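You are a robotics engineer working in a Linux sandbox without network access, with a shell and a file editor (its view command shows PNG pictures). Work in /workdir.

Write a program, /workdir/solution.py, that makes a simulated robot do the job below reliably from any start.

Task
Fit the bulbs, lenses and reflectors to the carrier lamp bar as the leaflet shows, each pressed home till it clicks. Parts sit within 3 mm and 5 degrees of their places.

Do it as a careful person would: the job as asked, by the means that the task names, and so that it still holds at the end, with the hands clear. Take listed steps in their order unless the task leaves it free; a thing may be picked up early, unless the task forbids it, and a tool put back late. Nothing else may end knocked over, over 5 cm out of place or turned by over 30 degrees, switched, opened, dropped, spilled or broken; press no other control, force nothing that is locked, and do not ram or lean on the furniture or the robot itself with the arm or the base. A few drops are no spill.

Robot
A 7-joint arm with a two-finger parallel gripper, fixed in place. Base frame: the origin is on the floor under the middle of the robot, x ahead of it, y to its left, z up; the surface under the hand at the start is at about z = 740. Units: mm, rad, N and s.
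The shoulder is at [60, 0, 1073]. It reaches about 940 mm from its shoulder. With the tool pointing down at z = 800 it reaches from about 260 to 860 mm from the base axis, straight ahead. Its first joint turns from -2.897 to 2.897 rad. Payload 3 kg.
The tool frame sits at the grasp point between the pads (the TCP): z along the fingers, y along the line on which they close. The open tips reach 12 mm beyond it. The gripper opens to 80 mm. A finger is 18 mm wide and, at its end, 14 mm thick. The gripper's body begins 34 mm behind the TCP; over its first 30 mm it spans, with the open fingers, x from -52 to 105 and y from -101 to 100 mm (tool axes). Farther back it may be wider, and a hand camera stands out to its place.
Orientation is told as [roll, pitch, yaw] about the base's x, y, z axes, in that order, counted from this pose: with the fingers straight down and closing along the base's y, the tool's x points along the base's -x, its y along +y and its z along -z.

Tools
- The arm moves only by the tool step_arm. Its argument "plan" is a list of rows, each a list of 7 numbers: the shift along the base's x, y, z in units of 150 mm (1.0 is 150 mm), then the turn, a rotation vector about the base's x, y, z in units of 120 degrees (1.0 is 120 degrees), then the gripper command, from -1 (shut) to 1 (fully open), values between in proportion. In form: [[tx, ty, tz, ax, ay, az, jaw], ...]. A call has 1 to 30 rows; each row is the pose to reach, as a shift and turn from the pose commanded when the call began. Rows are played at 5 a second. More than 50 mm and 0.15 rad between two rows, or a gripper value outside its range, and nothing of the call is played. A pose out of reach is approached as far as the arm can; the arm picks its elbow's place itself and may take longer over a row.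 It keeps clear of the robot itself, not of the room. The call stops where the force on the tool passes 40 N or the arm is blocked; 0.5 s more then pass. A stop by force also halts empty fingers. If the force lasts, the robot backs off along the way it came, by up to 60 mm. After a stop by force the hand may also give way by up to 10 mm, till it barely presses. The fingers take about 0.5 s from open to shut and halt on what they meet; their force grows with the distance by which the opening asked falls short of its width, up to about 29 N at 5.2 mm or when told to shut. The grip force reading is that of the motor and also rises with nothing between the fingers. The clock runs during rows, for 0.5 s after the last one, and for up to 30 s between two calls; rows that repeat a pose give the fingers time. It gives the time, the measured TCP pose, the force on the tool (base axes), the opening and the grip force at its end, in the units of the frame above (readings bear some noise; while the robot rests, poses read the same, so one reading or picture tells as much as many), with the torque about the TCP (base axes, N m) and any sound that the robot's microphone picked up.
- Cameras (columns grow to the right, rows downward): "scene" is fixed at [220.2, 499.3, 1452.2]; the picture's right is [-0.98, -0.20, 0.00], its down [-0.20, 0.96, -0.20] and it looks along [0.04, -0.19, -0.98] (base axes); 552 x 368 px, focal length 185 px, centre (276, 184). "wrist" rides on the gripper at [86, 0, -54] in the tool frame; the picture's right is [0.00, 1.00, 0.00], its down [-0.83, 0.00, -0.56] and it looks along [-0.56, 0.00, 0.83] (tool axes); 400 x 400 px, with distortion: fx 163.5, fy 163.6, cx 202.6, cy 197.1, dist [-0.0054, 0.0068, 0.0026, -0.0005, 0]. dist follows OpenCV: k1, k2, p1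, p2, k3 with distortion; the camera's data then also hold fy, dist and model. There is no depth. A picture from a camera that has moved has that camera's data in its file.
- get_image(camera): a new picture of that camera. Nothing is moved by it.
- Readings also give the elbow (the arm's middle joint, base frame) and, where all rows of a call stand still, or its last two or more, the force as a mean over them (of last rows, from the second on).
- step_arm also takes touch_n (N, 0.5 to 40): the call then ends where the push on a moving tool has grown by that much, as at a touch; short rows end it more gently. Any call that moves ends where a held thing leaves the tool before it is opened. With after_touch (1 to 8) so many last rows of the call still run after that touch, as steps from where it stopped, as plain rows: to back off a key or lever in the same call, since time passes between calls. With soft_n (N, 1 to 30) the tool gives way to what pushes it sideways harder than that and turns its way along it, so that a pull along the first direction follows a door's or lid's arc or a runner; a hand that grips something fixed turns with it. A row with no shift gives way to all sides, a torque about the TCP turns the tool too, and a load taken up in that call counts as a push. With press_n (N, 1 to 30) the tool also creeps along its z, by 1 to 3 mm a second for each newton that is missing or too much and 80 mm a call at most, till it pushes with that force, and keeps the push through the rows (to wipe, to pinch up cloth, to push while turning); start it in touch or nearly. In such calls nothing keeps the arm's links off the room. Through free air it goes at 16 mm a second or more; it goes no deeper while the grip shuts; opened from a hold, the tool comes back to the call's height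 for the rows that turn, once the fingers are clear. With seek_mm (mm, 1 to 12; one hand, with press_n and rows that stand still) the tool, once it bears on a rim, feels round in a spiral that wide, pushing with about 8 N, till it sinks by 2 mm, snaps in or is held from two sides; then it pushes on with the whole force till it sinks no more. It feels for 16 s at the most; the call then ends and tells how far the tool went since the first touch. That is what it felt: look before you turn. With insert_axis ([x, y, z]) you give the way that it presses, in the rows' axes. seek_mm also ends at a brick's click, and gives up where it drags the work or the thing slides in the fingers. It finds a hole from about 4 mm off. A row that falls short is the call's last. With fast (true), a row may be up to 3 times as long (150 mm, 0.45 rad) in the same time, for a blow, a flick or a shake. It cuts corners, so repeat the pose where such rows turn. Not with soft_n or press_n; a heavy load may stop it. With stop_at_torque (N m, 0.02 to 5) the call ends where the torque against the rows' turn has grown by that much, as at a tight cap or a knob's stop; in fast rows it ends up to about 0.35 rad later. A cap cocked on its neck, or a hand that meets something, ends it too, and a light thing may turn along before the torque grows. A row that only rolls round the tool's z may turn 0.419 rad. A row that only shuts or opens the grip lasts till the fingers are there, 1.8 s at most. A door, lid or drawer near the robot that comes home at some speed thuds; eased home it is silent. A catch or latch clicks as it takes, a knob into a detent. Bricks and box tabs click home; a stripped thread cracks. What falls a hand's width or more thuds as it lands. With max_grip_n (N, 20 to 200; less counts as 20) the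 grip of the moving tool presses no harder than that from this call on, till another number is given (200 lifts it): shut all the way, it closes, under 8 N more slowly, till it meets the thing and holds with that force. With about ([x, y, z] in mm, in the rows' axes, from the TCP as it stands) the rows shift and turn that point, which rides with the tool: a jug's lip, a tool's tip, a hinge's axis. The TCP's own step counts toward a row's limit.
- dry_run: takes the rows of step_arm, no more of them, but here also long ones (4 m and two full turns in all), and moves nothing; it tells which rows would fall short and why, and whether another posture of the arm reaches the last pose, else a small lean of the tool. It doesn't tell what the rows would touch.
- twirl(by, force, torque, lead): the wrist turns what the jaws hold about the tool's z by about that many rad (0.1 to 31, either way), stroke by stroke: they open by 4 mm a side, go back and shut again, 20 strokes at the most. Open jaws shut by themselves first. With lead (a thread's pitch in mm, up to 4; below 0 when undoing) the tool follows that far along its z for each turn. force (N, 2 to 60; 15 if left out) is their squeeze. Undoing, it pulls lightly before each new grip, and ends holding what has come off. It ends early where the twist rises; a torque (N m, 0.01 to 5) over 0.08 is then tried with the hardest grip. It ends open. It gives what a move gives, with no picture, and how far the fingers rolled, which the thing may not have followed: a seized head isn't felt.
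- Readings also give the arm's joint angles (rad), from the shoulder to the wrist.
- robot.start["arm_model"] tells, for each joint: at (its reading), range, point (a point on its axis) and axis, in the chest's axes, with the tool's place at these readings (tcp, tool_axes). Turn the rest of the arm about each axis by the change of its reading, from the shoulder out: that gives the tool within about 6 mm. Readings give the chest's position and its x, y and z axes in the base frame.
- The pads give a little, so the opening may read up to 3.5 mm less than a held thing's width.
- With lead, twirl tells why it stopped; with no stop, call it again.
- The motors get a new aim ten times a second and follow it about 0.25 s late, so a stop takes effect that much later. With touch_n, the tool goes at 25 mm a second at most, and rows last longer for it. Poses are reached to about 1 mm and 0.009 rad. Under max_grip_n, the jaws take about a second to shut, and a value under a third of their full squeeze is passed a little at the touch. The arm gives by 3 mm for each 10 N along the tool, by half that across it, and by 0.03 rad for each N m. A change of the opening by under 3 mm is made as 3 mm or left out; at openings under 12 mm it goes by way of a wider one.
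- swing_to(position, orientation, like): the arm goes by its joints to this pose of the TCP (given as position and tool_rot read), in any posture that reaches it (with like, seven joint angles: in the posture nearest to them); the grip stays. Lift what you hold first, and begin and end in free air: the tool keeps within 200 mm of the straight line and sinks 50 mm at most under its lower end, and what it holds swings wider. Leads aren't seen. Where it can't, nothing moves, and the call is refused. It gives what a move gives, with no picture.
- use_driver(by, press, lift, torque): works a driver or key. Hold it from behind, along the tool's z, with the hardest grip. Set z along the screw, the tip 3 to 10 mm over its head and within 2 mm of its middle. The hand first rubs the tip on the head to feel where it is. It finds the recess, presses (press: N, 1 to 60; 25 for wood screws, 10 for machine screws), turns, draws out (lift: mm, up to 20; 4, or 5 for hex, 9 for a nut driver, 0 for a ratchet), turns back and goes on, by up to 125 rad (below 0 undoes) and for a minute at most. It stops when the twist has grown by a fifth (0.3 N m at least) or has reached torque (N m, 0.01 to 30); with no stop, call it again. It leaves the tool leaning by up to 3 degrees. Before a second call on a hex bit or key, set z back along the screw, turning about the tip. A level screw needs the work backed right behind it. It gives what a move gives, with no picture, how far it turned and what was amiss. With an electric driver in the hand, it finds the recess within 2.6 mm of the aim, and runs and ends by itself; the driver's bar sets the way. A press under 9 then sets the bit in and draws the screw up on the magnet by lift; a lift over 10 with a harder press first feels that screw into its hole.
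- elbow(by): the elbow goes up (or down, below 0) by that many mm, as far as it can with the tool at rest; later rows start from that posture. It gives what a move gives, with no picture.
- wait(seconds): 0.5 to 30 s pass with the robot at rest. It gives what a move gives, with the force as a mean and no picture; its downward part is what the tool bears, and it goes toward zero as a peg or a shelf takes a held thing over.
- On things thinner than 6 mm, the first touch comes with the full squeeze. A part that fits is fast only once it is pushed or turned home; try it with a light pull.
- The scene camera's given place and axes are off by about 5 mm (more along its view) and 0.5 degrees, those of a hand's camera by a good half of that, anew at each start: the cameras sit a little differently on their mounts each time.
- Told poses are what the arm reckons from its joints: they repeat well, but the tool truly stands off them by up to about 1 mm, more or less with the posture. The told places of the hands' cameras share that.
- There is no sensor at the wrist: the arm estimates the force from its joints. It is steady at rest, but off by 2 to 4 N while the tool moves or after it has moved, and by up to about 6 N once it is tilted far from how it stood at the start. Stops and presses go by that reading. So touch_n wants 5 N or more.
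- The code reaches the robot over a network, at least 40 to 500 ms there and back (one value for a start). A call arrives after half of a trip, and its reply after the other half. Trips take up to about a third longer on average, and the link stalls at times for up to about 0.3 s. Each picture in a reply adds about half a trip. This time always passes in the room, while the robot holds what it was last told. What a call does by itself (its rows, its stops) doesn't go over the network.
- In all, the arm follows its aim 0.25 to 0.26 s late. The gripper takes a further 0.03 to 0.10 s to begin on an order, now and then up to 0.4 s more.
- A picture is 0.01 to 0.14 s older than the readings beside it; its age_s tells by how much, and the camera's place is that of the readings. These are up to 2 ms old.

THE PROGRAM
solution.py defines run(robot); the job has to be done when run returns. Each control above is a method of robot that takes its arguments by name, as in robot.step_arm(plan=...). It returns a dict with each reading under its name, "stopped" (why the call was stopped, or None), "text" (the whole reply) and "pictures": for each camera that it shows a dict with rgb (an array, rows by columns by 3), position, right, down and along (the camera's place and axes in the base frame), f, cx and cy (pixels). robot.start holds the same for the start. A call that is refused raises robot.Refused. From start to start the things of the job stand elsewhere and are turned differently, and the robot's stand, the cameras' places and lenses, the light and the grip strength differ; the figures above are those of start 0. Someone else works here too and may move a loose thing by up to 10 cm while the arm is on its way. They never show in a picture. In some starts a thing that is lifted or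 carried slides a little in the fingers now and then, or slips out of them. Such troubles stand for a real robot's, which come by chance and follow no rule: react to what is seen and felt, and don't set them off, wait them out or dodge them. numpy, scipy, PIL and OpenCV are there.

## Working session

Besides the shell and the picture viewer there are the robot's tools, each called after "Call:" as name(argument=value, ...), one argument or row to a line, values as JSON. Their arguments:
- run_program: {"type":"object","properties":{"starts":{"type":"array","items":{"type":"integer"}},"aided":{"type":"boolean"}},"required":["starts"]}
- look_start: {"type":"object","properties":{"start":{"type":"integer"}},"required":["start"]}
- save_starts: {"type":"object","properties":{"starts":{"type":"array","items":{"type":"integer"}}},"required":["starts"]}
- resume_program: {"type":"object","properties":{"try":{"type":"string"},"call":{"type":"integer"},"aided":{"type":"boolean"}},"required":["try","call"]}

Start 0 reads:
time_s: 0.0
position: [471.5, 200.0, 1071.7]
tool_rot: [0.0, 0.0, -0.002]
wrist_force: [0.0, 0.0, 0.0]
moment: [0.0, 0.0, 0.0]
gripper_width: 80.0
grasp_force: 0.1
joint angles: [0.433, -0.269, 0.017, 2.363, 0.007, 1.045, 0.45]
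elbow: [54.9, -0.0, 1400.0]
chest position: [0.1, 0.0, 1073.2]
chest axes: [[1.0, 0.0, 0.0], [0.0, 1.0, 0.0], [0.0, 0.0, 1.0]]
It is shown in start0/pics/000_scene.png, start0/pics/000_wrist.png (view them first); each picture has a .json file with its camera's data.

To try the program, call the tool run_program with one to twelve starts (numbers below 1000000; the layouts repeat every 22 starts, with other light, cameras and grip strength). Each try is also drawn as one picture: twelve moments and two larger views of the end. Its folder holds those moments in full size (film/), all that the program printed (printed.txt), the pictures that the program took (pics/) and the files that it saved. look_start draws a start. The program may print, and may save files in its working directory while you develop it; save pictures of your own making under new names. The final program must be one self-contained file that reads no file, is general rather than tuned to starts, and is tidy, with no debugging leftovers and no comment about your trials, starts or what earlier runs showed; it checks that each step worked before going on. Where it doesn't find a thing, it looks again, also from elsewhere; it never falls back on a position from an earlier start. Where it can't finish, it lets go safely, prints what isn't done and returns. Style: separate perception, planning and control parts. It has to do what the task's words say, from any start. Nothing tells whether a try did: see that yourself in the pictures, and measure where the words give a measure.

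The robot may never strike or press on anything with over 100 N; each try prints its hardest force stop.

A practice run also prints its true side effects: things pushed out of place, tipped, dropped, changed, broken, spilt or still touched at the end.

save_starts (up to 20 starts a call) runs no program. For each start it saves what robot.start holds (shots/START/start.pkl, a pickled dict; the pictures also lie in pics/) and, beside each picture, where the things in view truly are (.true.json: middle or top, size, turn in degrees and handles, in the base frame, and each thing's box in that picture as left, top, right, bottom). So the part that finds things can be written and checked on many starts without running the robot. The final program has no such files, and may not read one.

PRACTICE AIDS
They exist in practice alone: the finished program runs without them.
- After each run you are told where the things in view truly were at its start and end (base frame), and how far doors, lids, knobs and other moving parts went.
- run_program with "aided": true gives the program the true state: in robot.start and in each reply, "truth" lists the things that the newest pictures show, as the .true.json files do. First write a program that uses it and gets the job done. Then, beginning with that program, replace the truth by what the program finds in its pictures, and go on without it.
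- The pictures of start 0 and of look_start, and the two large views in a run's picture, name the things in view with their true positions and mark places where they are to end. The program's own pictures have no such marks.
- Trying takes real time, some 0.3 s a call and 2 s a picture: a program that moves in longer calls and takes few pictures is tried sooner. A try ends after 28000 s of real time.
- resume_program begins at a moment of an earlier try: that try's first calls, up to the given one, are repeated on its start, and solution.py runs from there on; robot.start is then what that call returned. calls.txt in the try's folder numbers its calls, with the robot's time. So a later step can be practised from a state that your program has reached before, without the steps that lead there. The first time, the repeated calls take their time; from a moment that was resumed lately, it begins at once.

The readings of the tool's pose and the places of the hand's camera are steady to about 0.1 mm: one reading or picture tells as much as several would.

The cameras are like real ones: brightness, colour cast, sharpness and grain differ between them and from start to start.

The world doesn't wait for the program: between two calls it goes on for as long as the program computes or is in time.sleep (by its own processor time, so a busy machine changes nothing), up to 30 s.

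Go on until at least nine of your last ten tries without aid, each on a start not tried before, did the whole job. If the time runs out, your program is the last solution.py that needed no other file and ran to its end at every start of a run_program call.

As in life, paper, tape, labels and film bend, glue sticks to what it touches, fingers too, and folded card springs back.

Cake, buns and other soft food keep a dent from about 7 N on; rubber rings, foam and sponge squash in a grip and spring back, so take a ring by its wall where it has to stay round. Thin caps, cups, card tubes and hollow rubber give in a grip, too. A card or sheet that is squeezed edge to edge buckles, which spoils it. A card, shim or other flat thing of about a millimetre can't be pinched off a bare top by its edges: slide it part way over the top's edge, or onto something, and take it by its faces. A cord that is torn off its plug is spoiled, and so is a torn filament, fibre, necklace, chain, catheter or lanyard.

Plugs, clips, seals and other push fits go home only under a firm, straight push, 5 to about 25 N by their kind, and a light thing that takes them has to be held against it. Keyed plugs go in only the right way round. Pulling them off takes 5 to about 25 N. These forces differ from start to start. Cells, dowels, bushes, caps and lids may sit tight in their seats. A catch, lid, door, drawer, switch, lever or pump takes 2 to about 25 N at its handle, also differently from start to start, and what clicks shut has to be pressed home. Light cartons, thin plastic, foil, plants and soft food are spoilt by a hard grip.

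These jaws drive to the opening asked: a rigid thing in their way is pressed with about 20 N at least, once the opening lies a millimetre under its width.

```bash
cd /workdir; ls -laR . | head -50; cat start0/pics/*.json; nproc; free -g; python3 -V; pip list 2>/dev/null
```

```text
.:
total 16
drwxr-xr-x  4 agent agent 4096 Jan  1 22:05 .
drwxr-xr-x 22 root  root  4096 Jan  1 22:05 ..
drwxr-xr-x  2 agent agent 4096 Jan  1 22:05 pics
drwxr-xr-x  3 agent agent 4096 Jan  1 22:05 start0

./pics:
total 8
drwxr-xr-x 2 agent agent 4096 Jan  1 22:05 .
drwxr-xr-x 4 agent agent 4096 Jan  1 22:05 ..

./start0:
total 12
drwxr-xr-x 3 agent agent 4096 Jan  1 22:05 .
drwxr-xr-x 4 agent agent 4096 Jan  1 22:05 ..
drwxr-xr-x 2 agent agent 4096 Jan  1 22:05 pics

./start0/pics:
total 592
drwxr-xr-x 2 agent agent   4096 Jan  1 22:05 .
drwxr-xr-x 3 agent agent   4096 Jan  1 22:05 ..
-rw-r--r-- 1 agent agent    197 Jan  1  1970 000_scene.json
-rw-r--r-- 1 agent agent 344798 Jan  1  1970 000_scene.png
-rw-r--r-- 1 agent agent    272 Jan  1  1970 000_wrist.json
-rw-r--r-- 1 agent agent 237787 Jan  1  1970 000_wrist.png
{"position": [220.2, 499.3, 1452.2], "right": [-0.9798, -0.2002, 0.0], "down": [-0.1962, 0.9605, -0.1974], "along": [0.0395, -0.1934, -0.9803], "f": 185.0, "cx": 276.0, "cy": 184.0, "age_s": 0.061}{"position": [386.6, 200.1, 1124.6], "right": [0.0007, 1.0, 0.0007], "down": [0.8269, -0.0009, 0.5623], "along": [0.5623, 0.0001, -0.8269], "f": 163.5, "cx": 202.6, "cy": 197.1, "fy": 163.6, "dist": [-0.0054, 0.0068, 0.0026, -0.0005, 0], "model": "radial", "age_s": 0.022}2
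               total        used        free      shared  buff/cache   available
Mem:               3           0           3           0           0           3
Swap:              0           0           0
Python 3.13.15
```

View /workdir/start0/pics/000_scene.png

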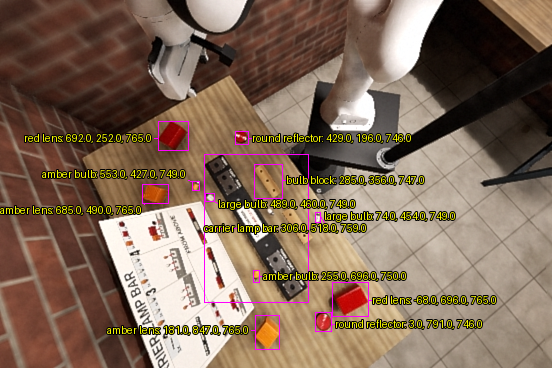

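View /workdir/start0/pics/000_wrist.png

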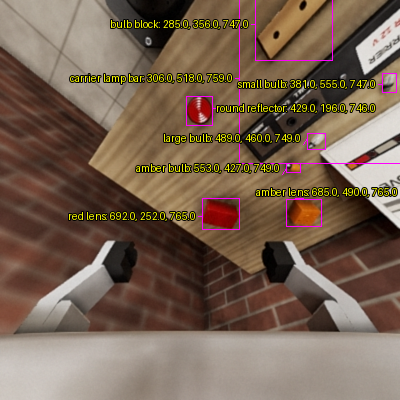

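Call:
save_starts(
  starts=[0,1,2,3,4,5,6,7,8,9,10,11,12,13,14,15,16,17,18,19],
)

```text
shots/0: start.pkl, pics/000_scene.true.json, pics/000_wrist.true.json
shots/1: start.pkl, pics/000_scene.true.json, pics/000_wrist.true.json
shots/2: start.pkl, pics/000_scene.true.json, pics/000_wrist.true.json
shots/3: start.pkl, pics/000_scene.true.json, pics/000_wrist.true.json
shots/4: start.pkl, pics/000_scene.true.json, pics/000_wrist.true.json
shots/5: start.pkl, pics/000_scene.true.json, pics/000_wrist.true.json
shots/6: start.pkl, pics/000_scene.true.json, pics/000_wrist.true.json
shots/7: start.pkl, pics/000_scene.true.json, pics/000_wrist.true.json
shots/8: start.pkl, pics/000_scene.true.json, pics/000_wrist.true.json
shots/9: start.pkl, pics/000_scene.true.json, pics/000_wrist.true.json
shots/10: start.pkl, pics/000_scene.true.json, pics/000_wrist.true.json
shots/11: start.pkl, pics/000_scene.true.json, pics/000_wrist.true.json
shots/12: start.pkl, pics/000_scene.true.json, pics/000_wrist.true.json
shots/13: start.pkl, pics/000_scene.true.json, pics/000_wrist.true.json
shots/14: start.pkl, pics/000_scene.true.json, pics/000_wrist.true.json
shots/15: start.pkl, pics/000_scene.true.json, pics/000_wrist.true.json
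shots/16: start.pkl, pics/000_scene.true.json, pics/000_wrist.true.json
shots/17: start.pkl, pics/000_scene.true.json, pics/000_wrist.true.json
shots/18: start.pkl, pics/000_scene.true.json, pics/000_wrist.true.json
shots/19: start.pkl, pics/000_scene.true.json, pics/000_wrist.true.json
```

Call:
look_start(
  start=1,
)

```text
time_s: 0.0
position: [446.0, 101.3, 1064.0]
tool_rot: [0.0, 0.0, 0.0]
wrist_force: [0.0, 0.0, 0.0]
moment: [0.0, 0.0, 0.0]
gripper_width: 79.9
grasp_force: 0.0
joint angles: [0.227, -0.447, 0.028, 2.546, 0.014, 1.042, 0.244]
elbow: [-1.1, -12.0, 1394.1]
chest position: [-0.0, 0.1, 1073.1]
chest axes: [[1.0, 0.0, 0.0], [0.0, 1.0, 0.0], [0.0, 0.0, 1.0]]
pictures: runs/002_start1/pics/000_scene.png, runs/002_start1/pics/000_wrist.png
```

```bash
cd /workdir; ls shots/0 shots/0/pics; cat shots/0/pics/000_scene.true.json; echo; python3 -c "
import pickle
d=pickle.load(open('shots/0/start.pkl','rb'))
for k,v in d.items():
    if k!='pictures': print(k,v)
for k,v in d['pictures'].items():
    print(k,{a:(b if a!='rgb' else b.shape) for a,b in v.items()})
"; python3 -c "
import numpy,scipy,cv2,PIL;print(numpy.__version__,scipy.__version__,cv2.__version__,PIL.__version__)
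import pkgutil;print([m.name for m in pkgutil.iter_modules() if 'site' in str(m.module_finder)])"; which gcc g++ cc
```

```text
shots/0:
pics
start.pkl

shots/0/pics:
000_scene.json
000_scene.png
000_scene.true.json
000_wrist.json
000_wrist.png
000_wrist.true.json
{"time_s": 0.0, "things": [{"name": "carrier lamp bar", "centre": [306.0, 518.0, 759.0], "size": [580.0, 84.0, 38.0], "yaw": -45.0, "tilt": 0, "foot_top_z": [740.0, 778.0], "box": [204, 154, 308, 302]}, {"name": "large bulb", "centre": [489.0, 460.0, 749.0], "size": [19.0, 19.0, 38.0], "yaw": 68.0, "tilt": 91, "foot_top_z": [738.0, 761.0], "box": [205, 193, 214, 201]}, {"name": "amber bulb", "centre": [255.0, 696.0, 750.0], "size": [19.0, 19.0, 38.0], "yaw": -8.0, "tilt": 91, "foot_top_z": [738.0, 761.0], "box": [253, 270, 259, 282]}, {"name": "small bulb", "centre": [381.0, 555.0, 747.0], "size": [14.0, 14.0, 30.0], "yaw": 21.0, "tilt": 89, "foot_top_z": [740.0, 754.0]}, {"name": "large bulb", "centre": [74.0, 454.0, 749.0], "size": [19.0, 19.0, 38.0], "yaw": 174.0, "tilt": 91, "foot_top_z": [738.0, 761.0], "box": [315, 212, 320, 222]}, {"name": "amber bulb", "centre": [553.0, 427.0, 749.0], "size": [19.0, 19.0, 38.0], "yaw": 74.0, "tilt": 91, "foot_top_z": [740.0, 759.0], "box": [192, 181, 199, 190]}, {"name": "round reflector", "centre": [3.0, 791.0, 746.0], "size": [52.0, 52.0, 12.0], "yaw": -26.0, "tilt": 0, "foot_top_z": [740.0, 752.0], "box": [315, 312, 331, 331]}, {"name": "red lens", "centre": [-68.0, 696.0, 765.0], "size": [92.0, 54.0, 50.0], "yaw": 37.0, "tilt": 0, "foot_top_z": [740.0, 790.0], "box": [332, 282, 368, 316]}, {"name": "amber lens", "centre": [181.0, 847.0, 765.0], "size": [54.0, 54.0, 50.0], "yaw": -119.0, "tilt": 0, "foot_top_z": [740.0, 790.0], "box": [255, 315, 279, 349]}, {"name":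 "round reflector", "centre": [429.0, 196.0, 746.0], "size": [52.0, 52.0, 12.0], "yaw": -117.0, "tilt": 0, "foot_top_z": [740.0, 752.0], "box": [235, 131, 248, 144]}, {"name": "red lens", "centre": [692.0, 252.0, 765.0], "size": [92.0, 54.0, 50.0], "yaw": 73.0, "tilt": 0, "foot_top_z": [740.0, 790.0], "box": [158, 121, 188, 150]}, {"name": "amber lens", "centre": [685.0, 490.0, 765.0], "size": [54.0, 54.0, 50.0], "yaw": -8.0, "tilt": 0, "foot_top_z": [740.0, 790.0], "box": [142, 184, 168, 203]}, {"name": "bulb block", "centre": [285.0, 356.0, 747.0], "size": [136.0, 40.0, 14.0], "yaw": -45.0, "tilt": 0, "foot_top_z": [740.0, 754.0], "box": [254, 164, 282, 198]}]}
stopped None
text time_s: 0.0
position: [471.5, 200.0, 1071.7]
tool_rot: [0.0, 0.0, -0.002]
wrist_force: [0.0, 0.0, 0.0]
moment: [0.0, 0.0, 0.0]
gripper_width: 80.0
grasp_force: 0.1
joint angles: [0.433, -0.269, 0.017, 2.363, 0.007, 1.045, 0.45]
elbow: [54.9, -0.0, 1400.0]
chest position: [0.1, 0.0, 1073.2]
chest axes: [[1.0, 0.0, 0.0], [0.0, 1.0, 0.0], [0.0, 0.0, 1.0]]
time_s 0.0
position [471.5, 200.0, 1071.7]
tool_rot [0.0, 0.0, -0.002]
wrist_force [0.0, 0.0, 0.0]
moment [0.0, 0.0, 0.0]
gripper_width 80.0
grasp_force 0.1
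joint angles [0.433, -0.269, 0.017, 2.363, 0.007, 1.045, 0.45]
elbow [54.9, -0.0, 1400.0]
chest position [0.1, 0.0, 1073.2]
chest axes [[1.0, 0.0, 0.0], [0.0, 1.0, 0.0], [0.0, 0.0, 1.0]]
arm_model {'at': [0.43319, -0.26861, 0.01815, 2.3637, 0.00646, 1.04598, 0.44977], 'range': [[-2.86234, 2.86234], [-1.72788, 1.72788], [-2.86234, 2.86234], [0.10472, 3.03687], [-2.86234, 2.86234], [-0.57596, 3.12414], [-3.64774, 2.07694]], 'point': [[60.0, 0.0, 0.0], [60.0, 0.0, 0.0], [-16.1, -35.2, 304.7], [55.5, -0.5, 326.6], [392.1, 161.8, 205.7], [392.1, 161.8, 205.7], [471.4, 200.0, 98.7]], 'axis': [[0.0, 0.0, 1.0], [-0.4198, 0.9076, 0.0], [-0.2408, -0.1114, 0.9642], [-0.4356, 0.9001, -0.0048], [0.7802, 0.3749, -0.5007], [-0.4327, 0.9015, 0.0008], [0.0, 0.0009, -1.0]], 'slides': [False, False, False, False, False, False, False], 'tcp': [471.4, 200.1, -1.3], 'tool_axes': [[-1.0, 0.0022, 0.0], [0.0022, 1.0, 0.0009], [0.0, 0.0009, -1.0]]}
scene {'position': array([ 220.2,  499.3, 1452.2]), 'right': array([-0.9798, -0.2002,  0.    ]), 'down': array([-0.1962,  0.9605, -0.1974]), 'along': array([ 0.0395, -0.1934, -0.9803]), 'f': 185.0, 'cx': 276.0, 'cy': 184.0, 'age_s': 0.061, 'rgb': (368, 552, 3)}
wrist {'position': array([ 386.6,  200.1, 1124.6]), 'right': array([7.e-04, 1.e+00, 7.e-04]), 'down': array([ 0.8269, -0.0009,  0.5623]), 'along': array([ 5.623e-01,  1.000e-04, -8.269e-01]), 'f': 163.5, 'cx': 202.6, 'cy': 197.1, 'fy': 163.6, 'dist': array([-0.0054,  0.0068,  0.0026, -0.0005,  0.    ]), 'model': 'radial', 'age_s': 0.022, 'rgb': (400, 400, 3)}
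2.3.5 1.16.1 4.12.0 12.3.0
['OpenGL', 'PIL', 'absl', 'etils', 'fsspec', 'glfw', 'importlib_resources', 'mujoco', 'numpy', 'scipy', 'typing_extensions', 'zipp']which: no gcc in (/usr/local/sbin:/usr/local/bin:/usr/sbin:/usr/bin:/sbin:/bin)
which: no g++ in (/usr/local/sbin:/usr/local/bin:/usr/sbin:/usr/bin:/sbin:/bin)
which: no cc in (/usr/local/sbin:/usr/local/bin:/usr/sbin:/usr/bin:/sbin:/bin)
```

View /workdir/runs/002_start1/pics/000_scene.png

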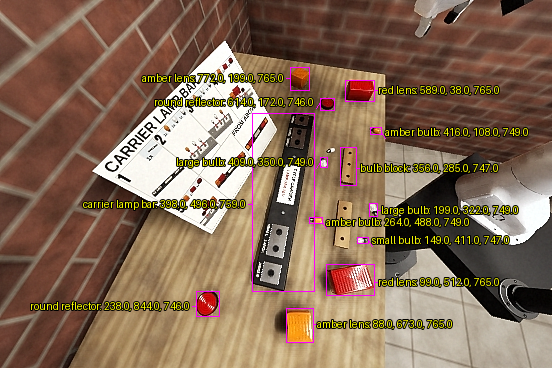

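```bash
cd /workdir; mkdir -p v; python3 -c "
import cv2,numpy as np
for k in range(0,20,6):
    ims=[cv2.imread(f'shots/{i}/pics/000_scene.png') if i<20 else np.zeros((368,552,3),np.uint8) for i in range(k,k+6)]
    ims=[cv2.resize(i,None,fx=1.4,fy=1.4,interpolation=cv2.INTER_CUBIC) for i in ims]
    cv2.imwrite(f'v/m{k}.png',np.vstack([np.hstack(ims[j:j+2]) for j in (0,2,4)]))
import json,pickle
for i in range(20):
    t=json.load(open(f'shots/{i}/pics/000_scene.true.json'))['things']
    d=pickle.load(open(f'shots/{i}/start.pkl','rb'))
    print(i,d['position'],d['pictures']['scene']['position'],d['pictures']['scene']['f'],d['pictures']['wrist']['f'],len(t), d['chest position'])
    if i<4:
      for x in t: print('   ',x['name'],x['centre'],x['size'],x['yaw'],x['tilt'],[k for k in x if k not in('name','centre','size','yaw','tilt','foot_top_z','box')])
"
```

```text
0 [471.5, 200.0, 1071.7] [ 220.2  499.3 1452.2] 185.0 163.5 13 [0.1, 0.0, 1073.2]
    carrier lamp bar [306.0, 518.0, 759.0] [580.0, 84.0, 38.0] -45.0 0 []
    large bulb [489.0, 460.0, 749.0] [19.0, 19.0, 38.0] 68.0 91 []
    amber bulb [255.0, 696.0, 750.0] [19.0, 19.0, 38.0] -8.0 91 []
    small bulb [381.0, 555.0, 747.0] [14.0, 14.0, 30.0] 21.0 89 []
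    large bulb [74.0, 454.0, 749.0] [19.0, 19.0, 38.0] 174.0 91 []
    amber bulb [553.0, 427.0, 749.0] [19.0, 19.0, 38.0] 74.0 91 []
    round reflector [3.0, 791.0, 746.0] [52.0, 52.0, 12.0] -26.0 0 []
    red lens [-68.0, 696.0, 765.0] [92.0, 54.0, 50.0] 37.0 0 []
    amber lens [181.0, 847.0, 765.0] [54.0, 54.0, 50.0] -119.0 0 []
    round reflector [429.0, 196.0, 746.0] [52.0, 52.0, 12.0] -117.0 0 []
    red lens [692.0, 252.0, 765.0] [92.0, 54.0, 50.0] 73.0 0 []
    amber lens [685.0, 490.0, 765.0] [54.0, 54.0, 50.0] -8.0 0 []
    bulb block [285.0, 356.0, 747.0] [136.0, 40.0, 14.0] -45.0 0 []
1 [446.0, 101.3, 1064.0] [ 221.2  649.2 1292.4] 185.0 163.5 14 [-0.0, 0.1, 1073.1]
    carrier lamp bar [398.0, 496.0, 759.0] [580.0, 84.0, 38.0] 136.0 0 []
    small bulb [149.0, 411.0, 747.0] [14.0, 14.0, 30.0] -115.0 89 []
    large bulb [199.0, 322.0, 749.0] [19.0, 19.0, 38.0] -106.0 91 []
    amber bulb [264.0, 488.0, 749.0] [19.0, 19.0, 38.0] 155.0 91 []
    small bulb [433.0, 298.0, 747.0] [14.0, 14.0, 30.0] 75.0 89 []
    large bulb [409.0, 350.0, 749.0] [19.0, 19.0, 38.0] -118.0 91 []
    amber bulb [416.0, 108.0, 749.0] [19.0, 19.0, 38.0] -149.0 91 []
    round reflector [238.0, 844.0, 746.0] [52.0, 52.0, 12.0] -47.0 0 []
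    red lens [99.0, 512.0, 765.0] [92.0, 54.0, 50.0] -112.0 0 []
    amber lens [88.0, 673.0, 765.0] [54.0, 54.0, 50.0] -121.0 0 []
    round reflector [614.0, 172.0, 746.0] [52.0, 52.0, 12.0] -162.0 0 []
    red lens [589.0, 38.0, 765.0] [92.0, 54.0, 50.0] -127.0 0 []
    amber lens [772.0, 199.0, 765.0] [54.0, 54.0, 50.0] -67.0 0 []
    bulb block [356.0, 285.0, 747.0] [136.0, 40.0, 14.0] -45.0 0 []
2 [271.4, 315.0, 998.5] [ 219.3  648.7 1292.4] 213.4 163.5 15 [0.0, -0.0, 1072.9]
    carrier lamp bar [382.0, 533.0, 759.0] [580.0, 84.0, 38.0] -48.0 0 []
    small bulb [253.0, 299.0, 747.0] [14.0, 14.0, 30.0] -25.0 89 []
    large bulb [161.0, 561.0, 749.0] [19.0, 19.0, 38.0] 150.0 91 []
    amber bulb [349.0, 374.0, 749.0] [19.0, 19.0, 38.0] -125.0 91 []
    small bulb [197.0, 334.0, 747.0] [14.0, 14.0, 30.0] -31.0 89 []
    large bulb [575.0, 144.0, 749.0] [19.0, 19.0, 38.0] -8.0 91 []
    amber bulb [323.0, 450.0, 749.0] [19.0, 19.0, 38.0] 45.0 91 []
    round reflector [75.0, 433.0, 746.0] [52.0, 52.0, 12.0] 4.0 0 []
    red lens [-23.0, 614.0, 765.0] [92.0, 54.0, 50.0] 56.0 0 []
    amber lens [28.0, 713.0, 765.0] [54.0, 54.0, 50.0] 69.0 0 []
    round reflector [551.0, 0.0, 746.0] [52.0, 52.0, 12.0] -24.0 0 []
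    red lens [529.0, 228.0, 765.0] [92.0, 54.0, 50.0] 128.0 0 []
    amber lens [657.0, 218.0, 765.0] [54.0, 54.0, 50.0] -132.0 0 []
    bulb block [356.0, 285.0, 747.0] [136.0, 40.0, 14.0] -45.0 0 []
    bulb block [214.0, 426.0, 747.0] [136.0, 40.0, 14.0] -45.0 0 []
3 [261.7, 469.8, 1073.2] [ 219.8  648.7 1452.4] 219.6 163.5 15 [-0.1, -0.0, 1073.0]
    carrier lamp bar [558.0, 483.0, 759.0] [580.0, 84.0, 38.0] -44.0 0 []
    small bulb [438.0, 735.0, 747.0] [14.0, 14.0, 30.0] 71.0 89 []
    large bulb [497.0, 260.0, 749.0] [19.0, 19.0, 38.0] -81.0 91 []
    amber bulb [294.0, 639.0, 749.0] [19.0, 19.0, 38.0] -147.0 91 []
    small bulb [561.0, 347.0, 747.0] [14.0, 14.0, 30.0] 27.0 89 []
    large bulb [657.0, 256.0, 749.0] [19.0, 19.0, 38.0] -64.0 91 []
    amber bulb [698.0, 148.0, 749.0] [19.0, 19.0, 38.0] -137.0 91 []
    round reflector [348.0, 814.0, 746.0] [52.0, 52.0, 12.0] 15.0 0 []
    red lens [265.0, 546.0, 765.0] [92.0, 54.0, 50.0] 159.0 0 []
    amber lens [207.0, 697.0, 765.0] [54.0, 54.0, 50.0] 105.0 0 []
    round reflector [599.0, 178.0, 746.0] [52.0, 52.0, 12.0] -180.0 0 []
    red lens [821.0, 379.0, 765.0] [92.0, 54.0, 50.0] 134.0 0 []
    amber lens [814.0, 231.0, 765.0] [54.0, 54.0, 50.0] -100.0 0 []
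    bulb block [391.0, 462.0, 747.0] [136.0, 40.0, 14.0] -45.0 0 []
    bulb block [532.0, 321.0, 747.0] [136.0, 40.0, 14.0] -45.0 0 []
4 [463.7, -142.8, 1042.2] [ 400.7  647.9 1452.8] 190.8 163.5 13 [0.1, -0.0, 1073.0]
5 [464.6, 16.1, 996.3] [ 400.7  649.1 1292.3] 185.0 163.5 14 [0.0, 0.1, 1073.0]
6 [34.6, 372.1, 996.5] [  51.3  499.3 1292.4] 229.1 163.5 14 [-0.0, 0.0, 1073.1]
7 [2.8, 518.0, 1017.8] [ 399.   648.8 1292.6] 194.0 163.5 14 [-0.1, -0.1, 1072.8]
8 [190.2, 423.5, 1028.5] [ 400.4 -497.  1453.9] 243.1 163.5 15 [-0.0, -0.0, 1073.0]
9 [439.4, 205.4, 1037.8] [ 220.   648.4 1292.5] 185.0 163.5 15 [0.0, -0.2, 1073.1]
10 [415.6, -15.9, 1072.4] [ 401.8  497.8 1293.6] 245.6 163.5 14 [0.1, 0.1, 1073.2]
11 [413.6, 377.3, 987.0] [ 401.3 -497.2 1453.9] 247.7 163.5 16 [0.0, 0.1, 1073.1]
12 [549.4, 25.3, 1015.9] [ 399.   648.6 1292.6] 185.0 163.5 14 [0.0, 0.1, 1073.0]
13 [256.0, 433.5, 1081.6] [ 400.3  648.6 1452.4] 197.1 163.5 15 [0.1, -0.0, 1073.2]
14 [79.1, 374.2, 1044.4] [ 399.2  500.  1452.2] 185.0 163.5 13 [-0.1, -0.1, 1073.1]
15 [96.3, 405.4, 1054.7] [ 399.3  648.4 1290.8] 185.0 163.5 14 [-0.0, 0.1, 1072.9]
16 [149.1, 536.3, 996.3] [ 399.4  499.8 1452.1] 208.0 163.5 14 [0.0, 0.3, 1072.9]
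17 [395.1, 319.6, 1007.2] [ 398.4 -497.9 1452.7] 229.2 163.5 15 [-0.2, -0.0, 1073.1]
18 [228.2, 391.7, 1009.7] [ 399.5  648.7 1292.4] 198.4 163.5 14 [-0.0, -0.0, 1073.1]
19 [207.1, 478.2, 1020.6] [ 400.   499.6 1452.2] 267.4 163.5 15 [0.1, 0.0, 1073.0]
```

View /workdir/v/m0.png

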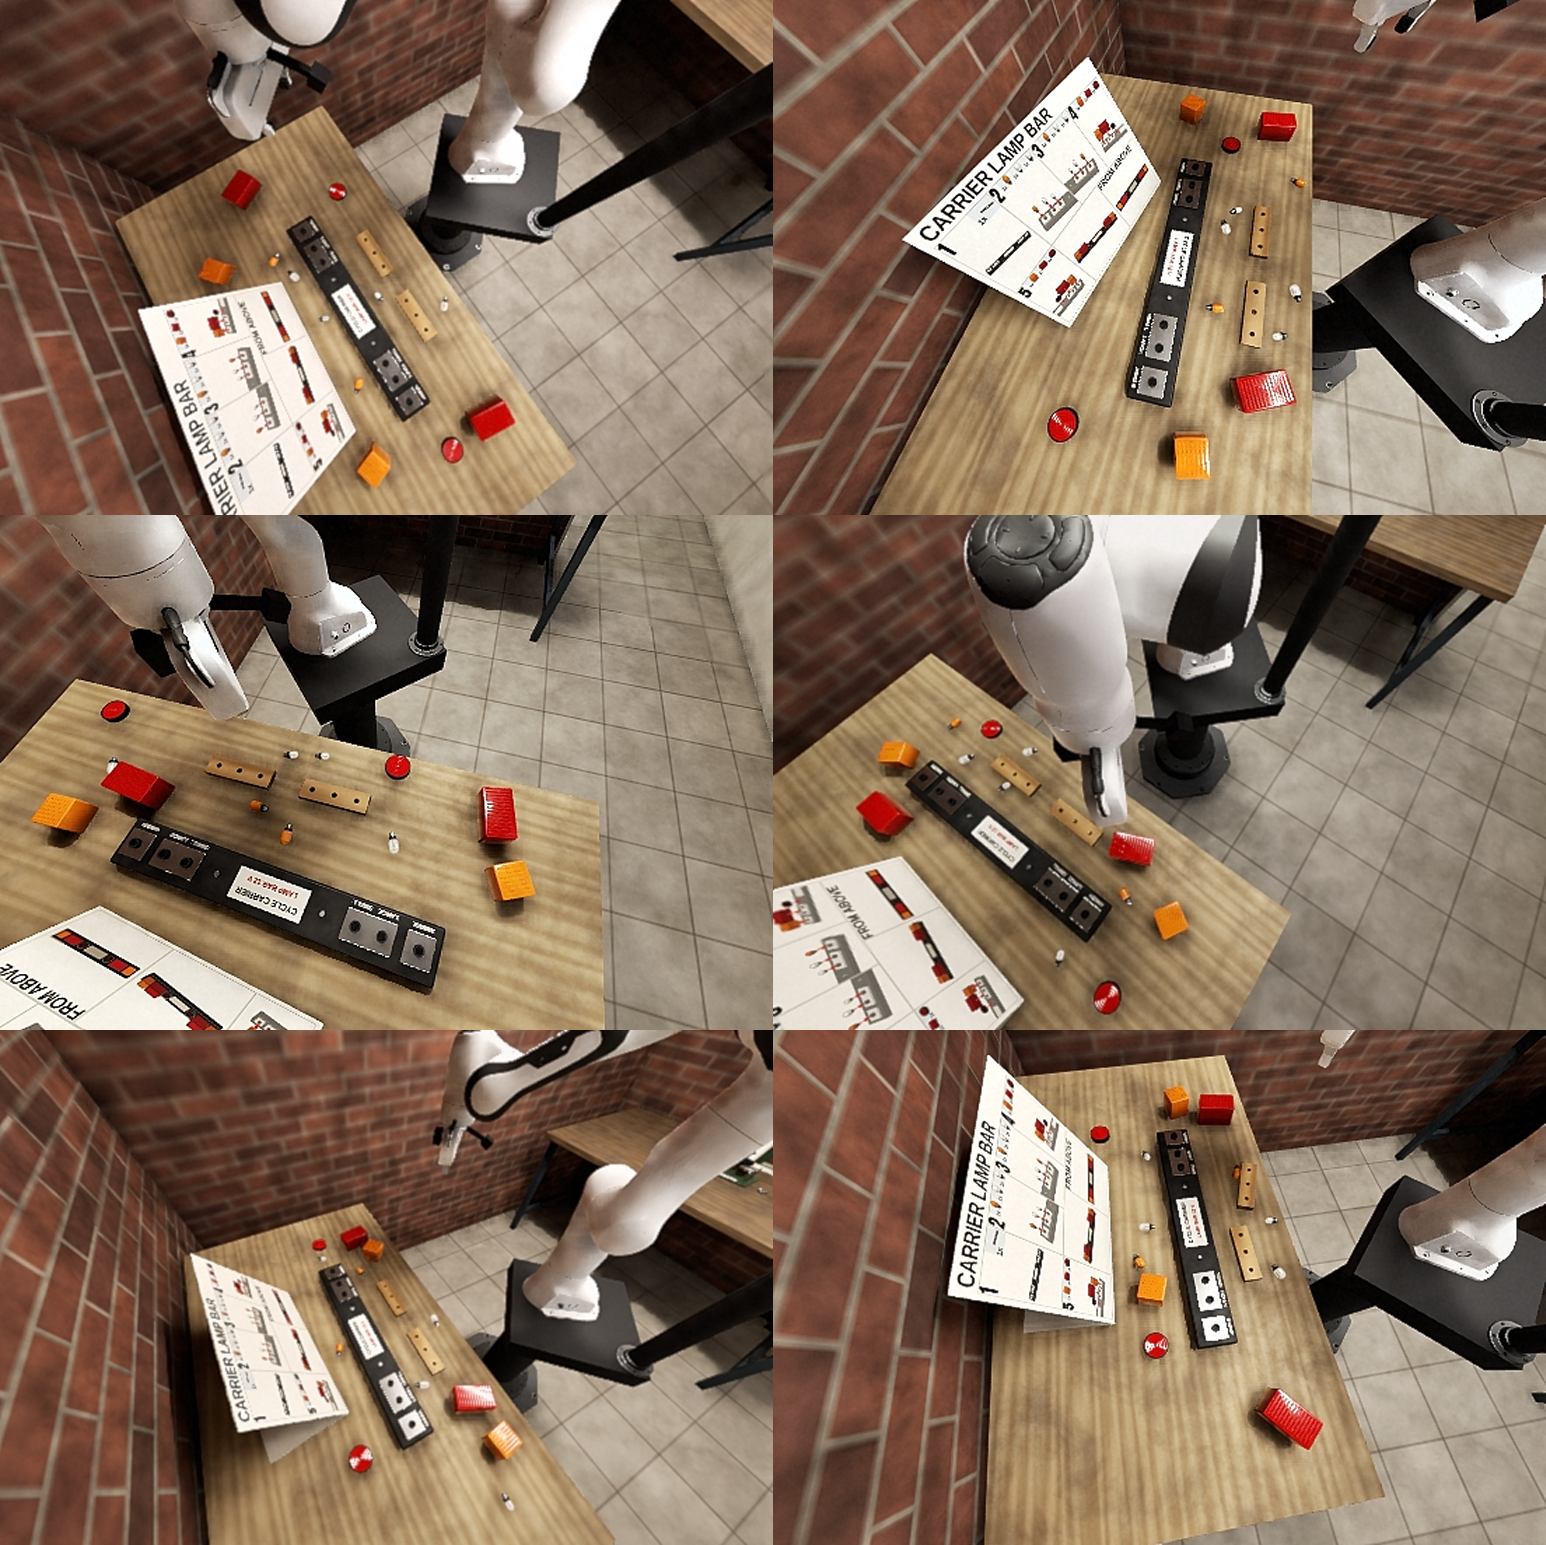

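View /workdir/v/m6.png

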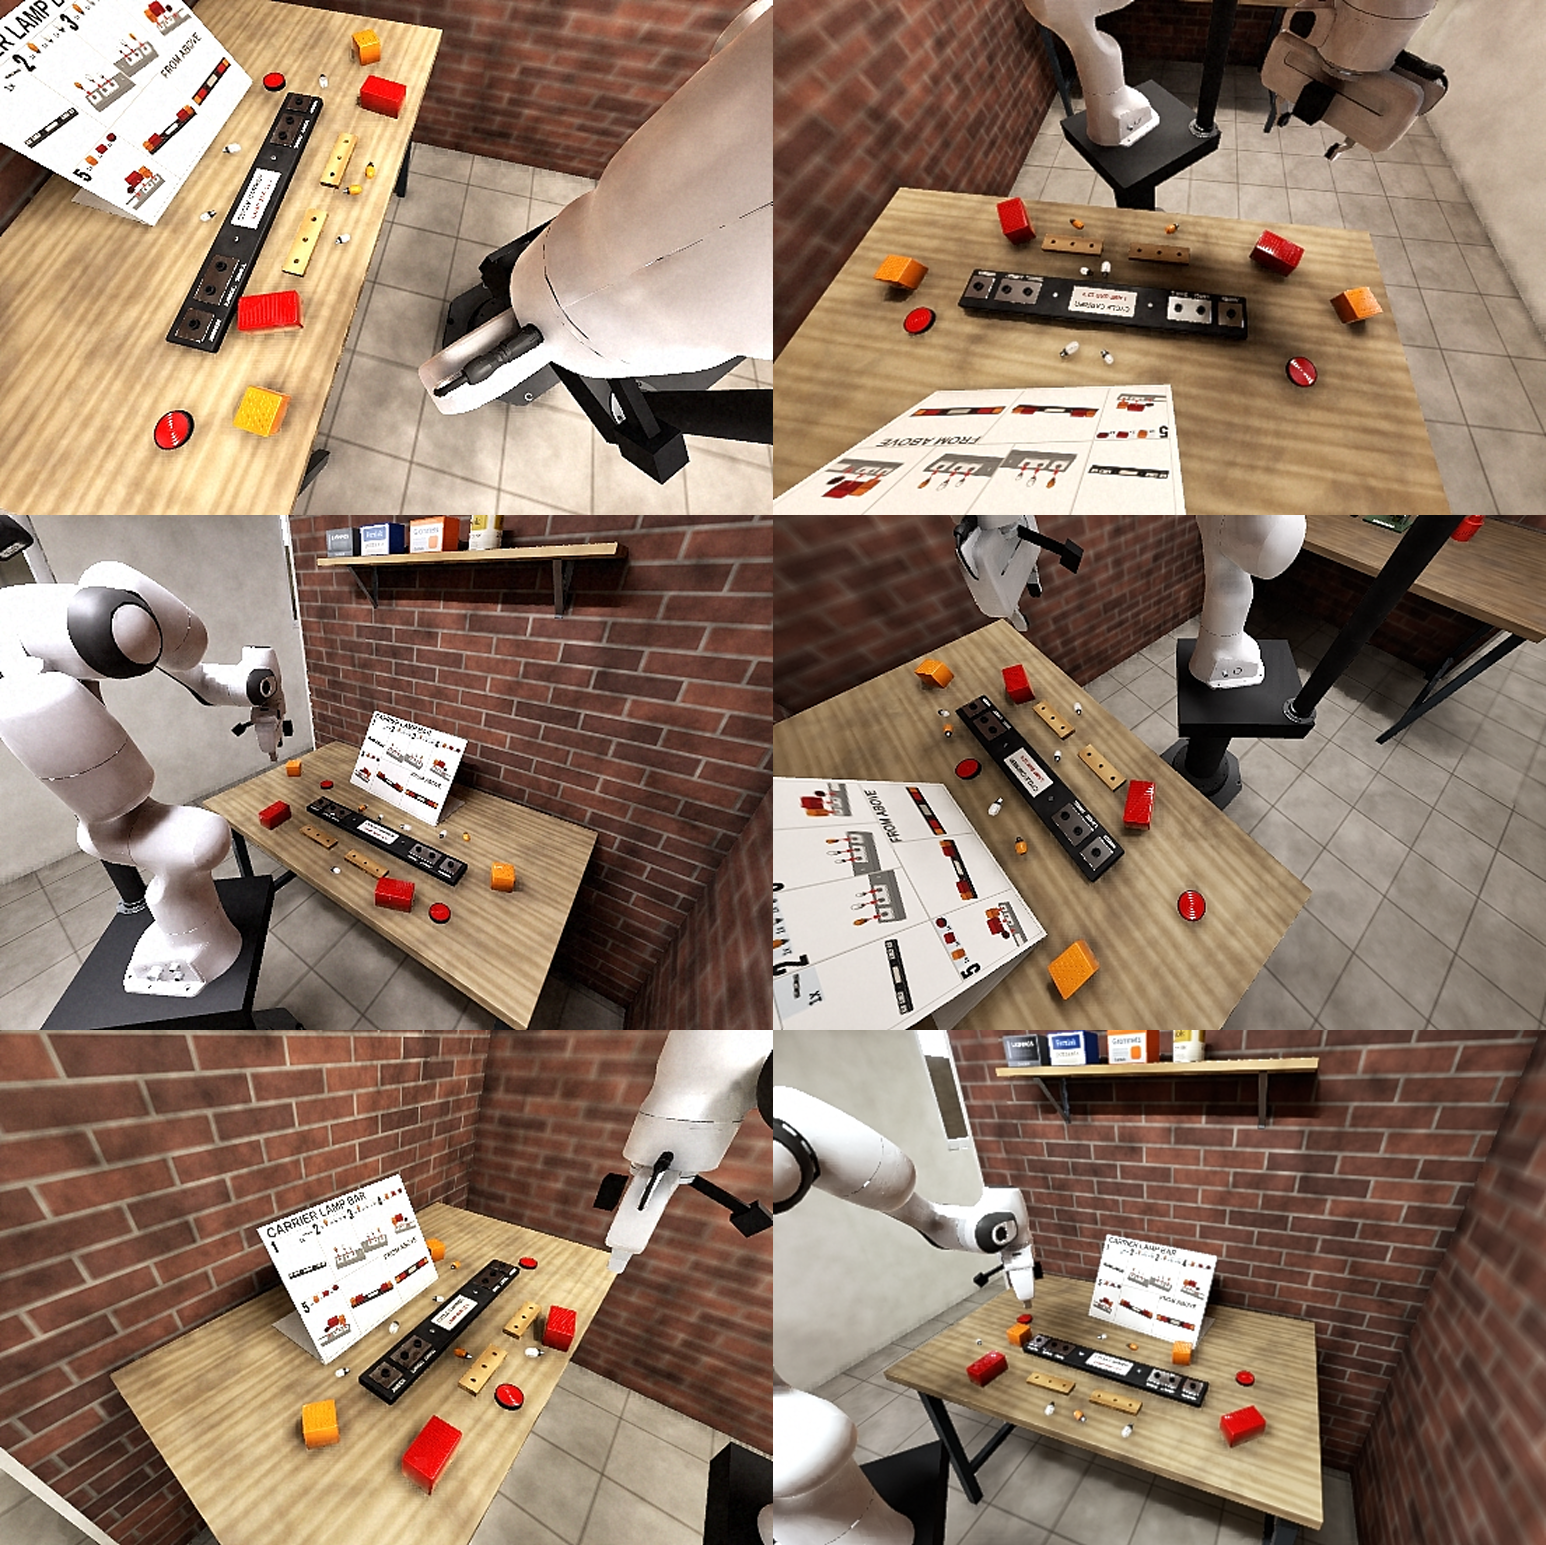

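View /workdir/v/m12.png

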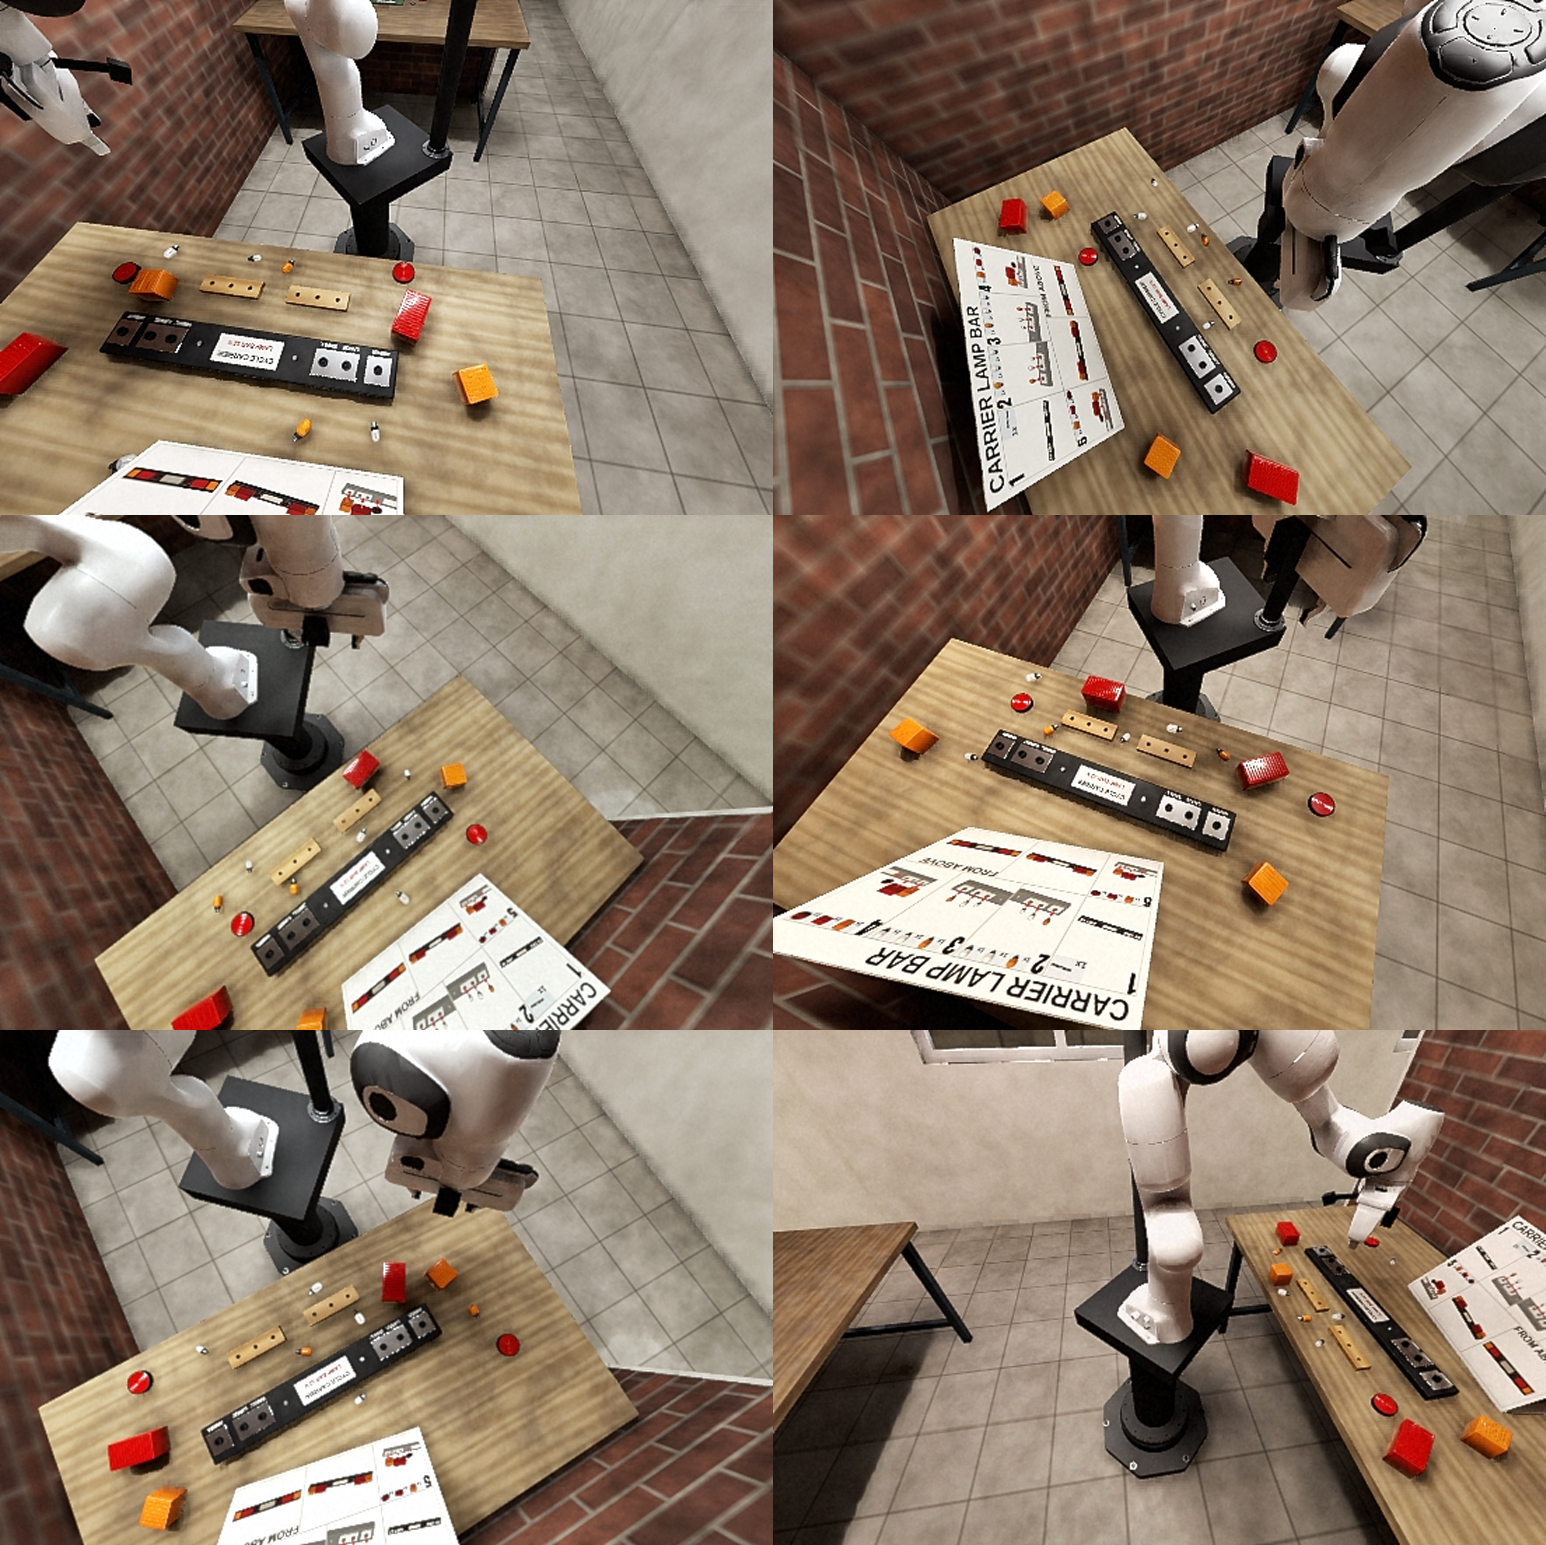

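Call:
save_starts(
  starts=[20,21,22,23,24,25,26,27,28,29,30,31,32,33,34,35,36,37,38,39],
)

```text
shots/20: start.pkl, pics/000_scene.true.json, pics/000_wrist.true.json
shots/21: start.pkl, pics/000_scene.true.json, pics/000_wrist.true.json
shots/22: start.pkl, pics/000_scene.true.json, pics/000_wrist.true.json
shots/23: start.pkl, pics/000_scene.true.json, pics/000_wrist.true.json
shots/24: start.pkl, pics/000_scene.true.json, pics/000_wrist.true.json
shots/25: start.pkl, pics/000_scene.true.json, pics/000_wrist.true.json
shots/26: start.pkl, pics/000_scene.true.json, pics/000_wrist.true.json
shots/27: start.pkl, pics/000_scene.true.json, pics/000_wrist.true.json
shots/28: start.pkl, pics/000_scene.true.json, pics/000_wrist.true.json
shots/29: start.pkl, pics/000_scene.true.json, pics/000_wrist.true.json
shots/30: start.pkl, pics/000_scene.true.json, pics/000_wrist.true.json
shots/31: start.pkl, pics/000_scene.true.json, pics/000_wrist.true.json
shots/32: start.pkl, pics/000_scene.true.json, pics/000_wrist.true.json
shots/33: start.pkl, pics/000_scene.true.json, pics/000_wrist.true.json
shots/34: start.pkl, pics/000_scene.true.json, pics/000_wrist.true.json
shots/35: start.pkl, pics/000_scene.true.json, pics/000_wrist.true.json
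shots/36: start.pkl, pics/000_scene.true.json, pics/000_wrist.true.json
shots/37: start.pkl, pics/000_scene.true.json, pics/000_wrist.true.json
shots/38: start.pkl, pics/000_scene.true.json, pics/000_wrist.true.json
shots/39: start.pkl, pics/000_scene.true.json, pics/000_wrist.true.json
```

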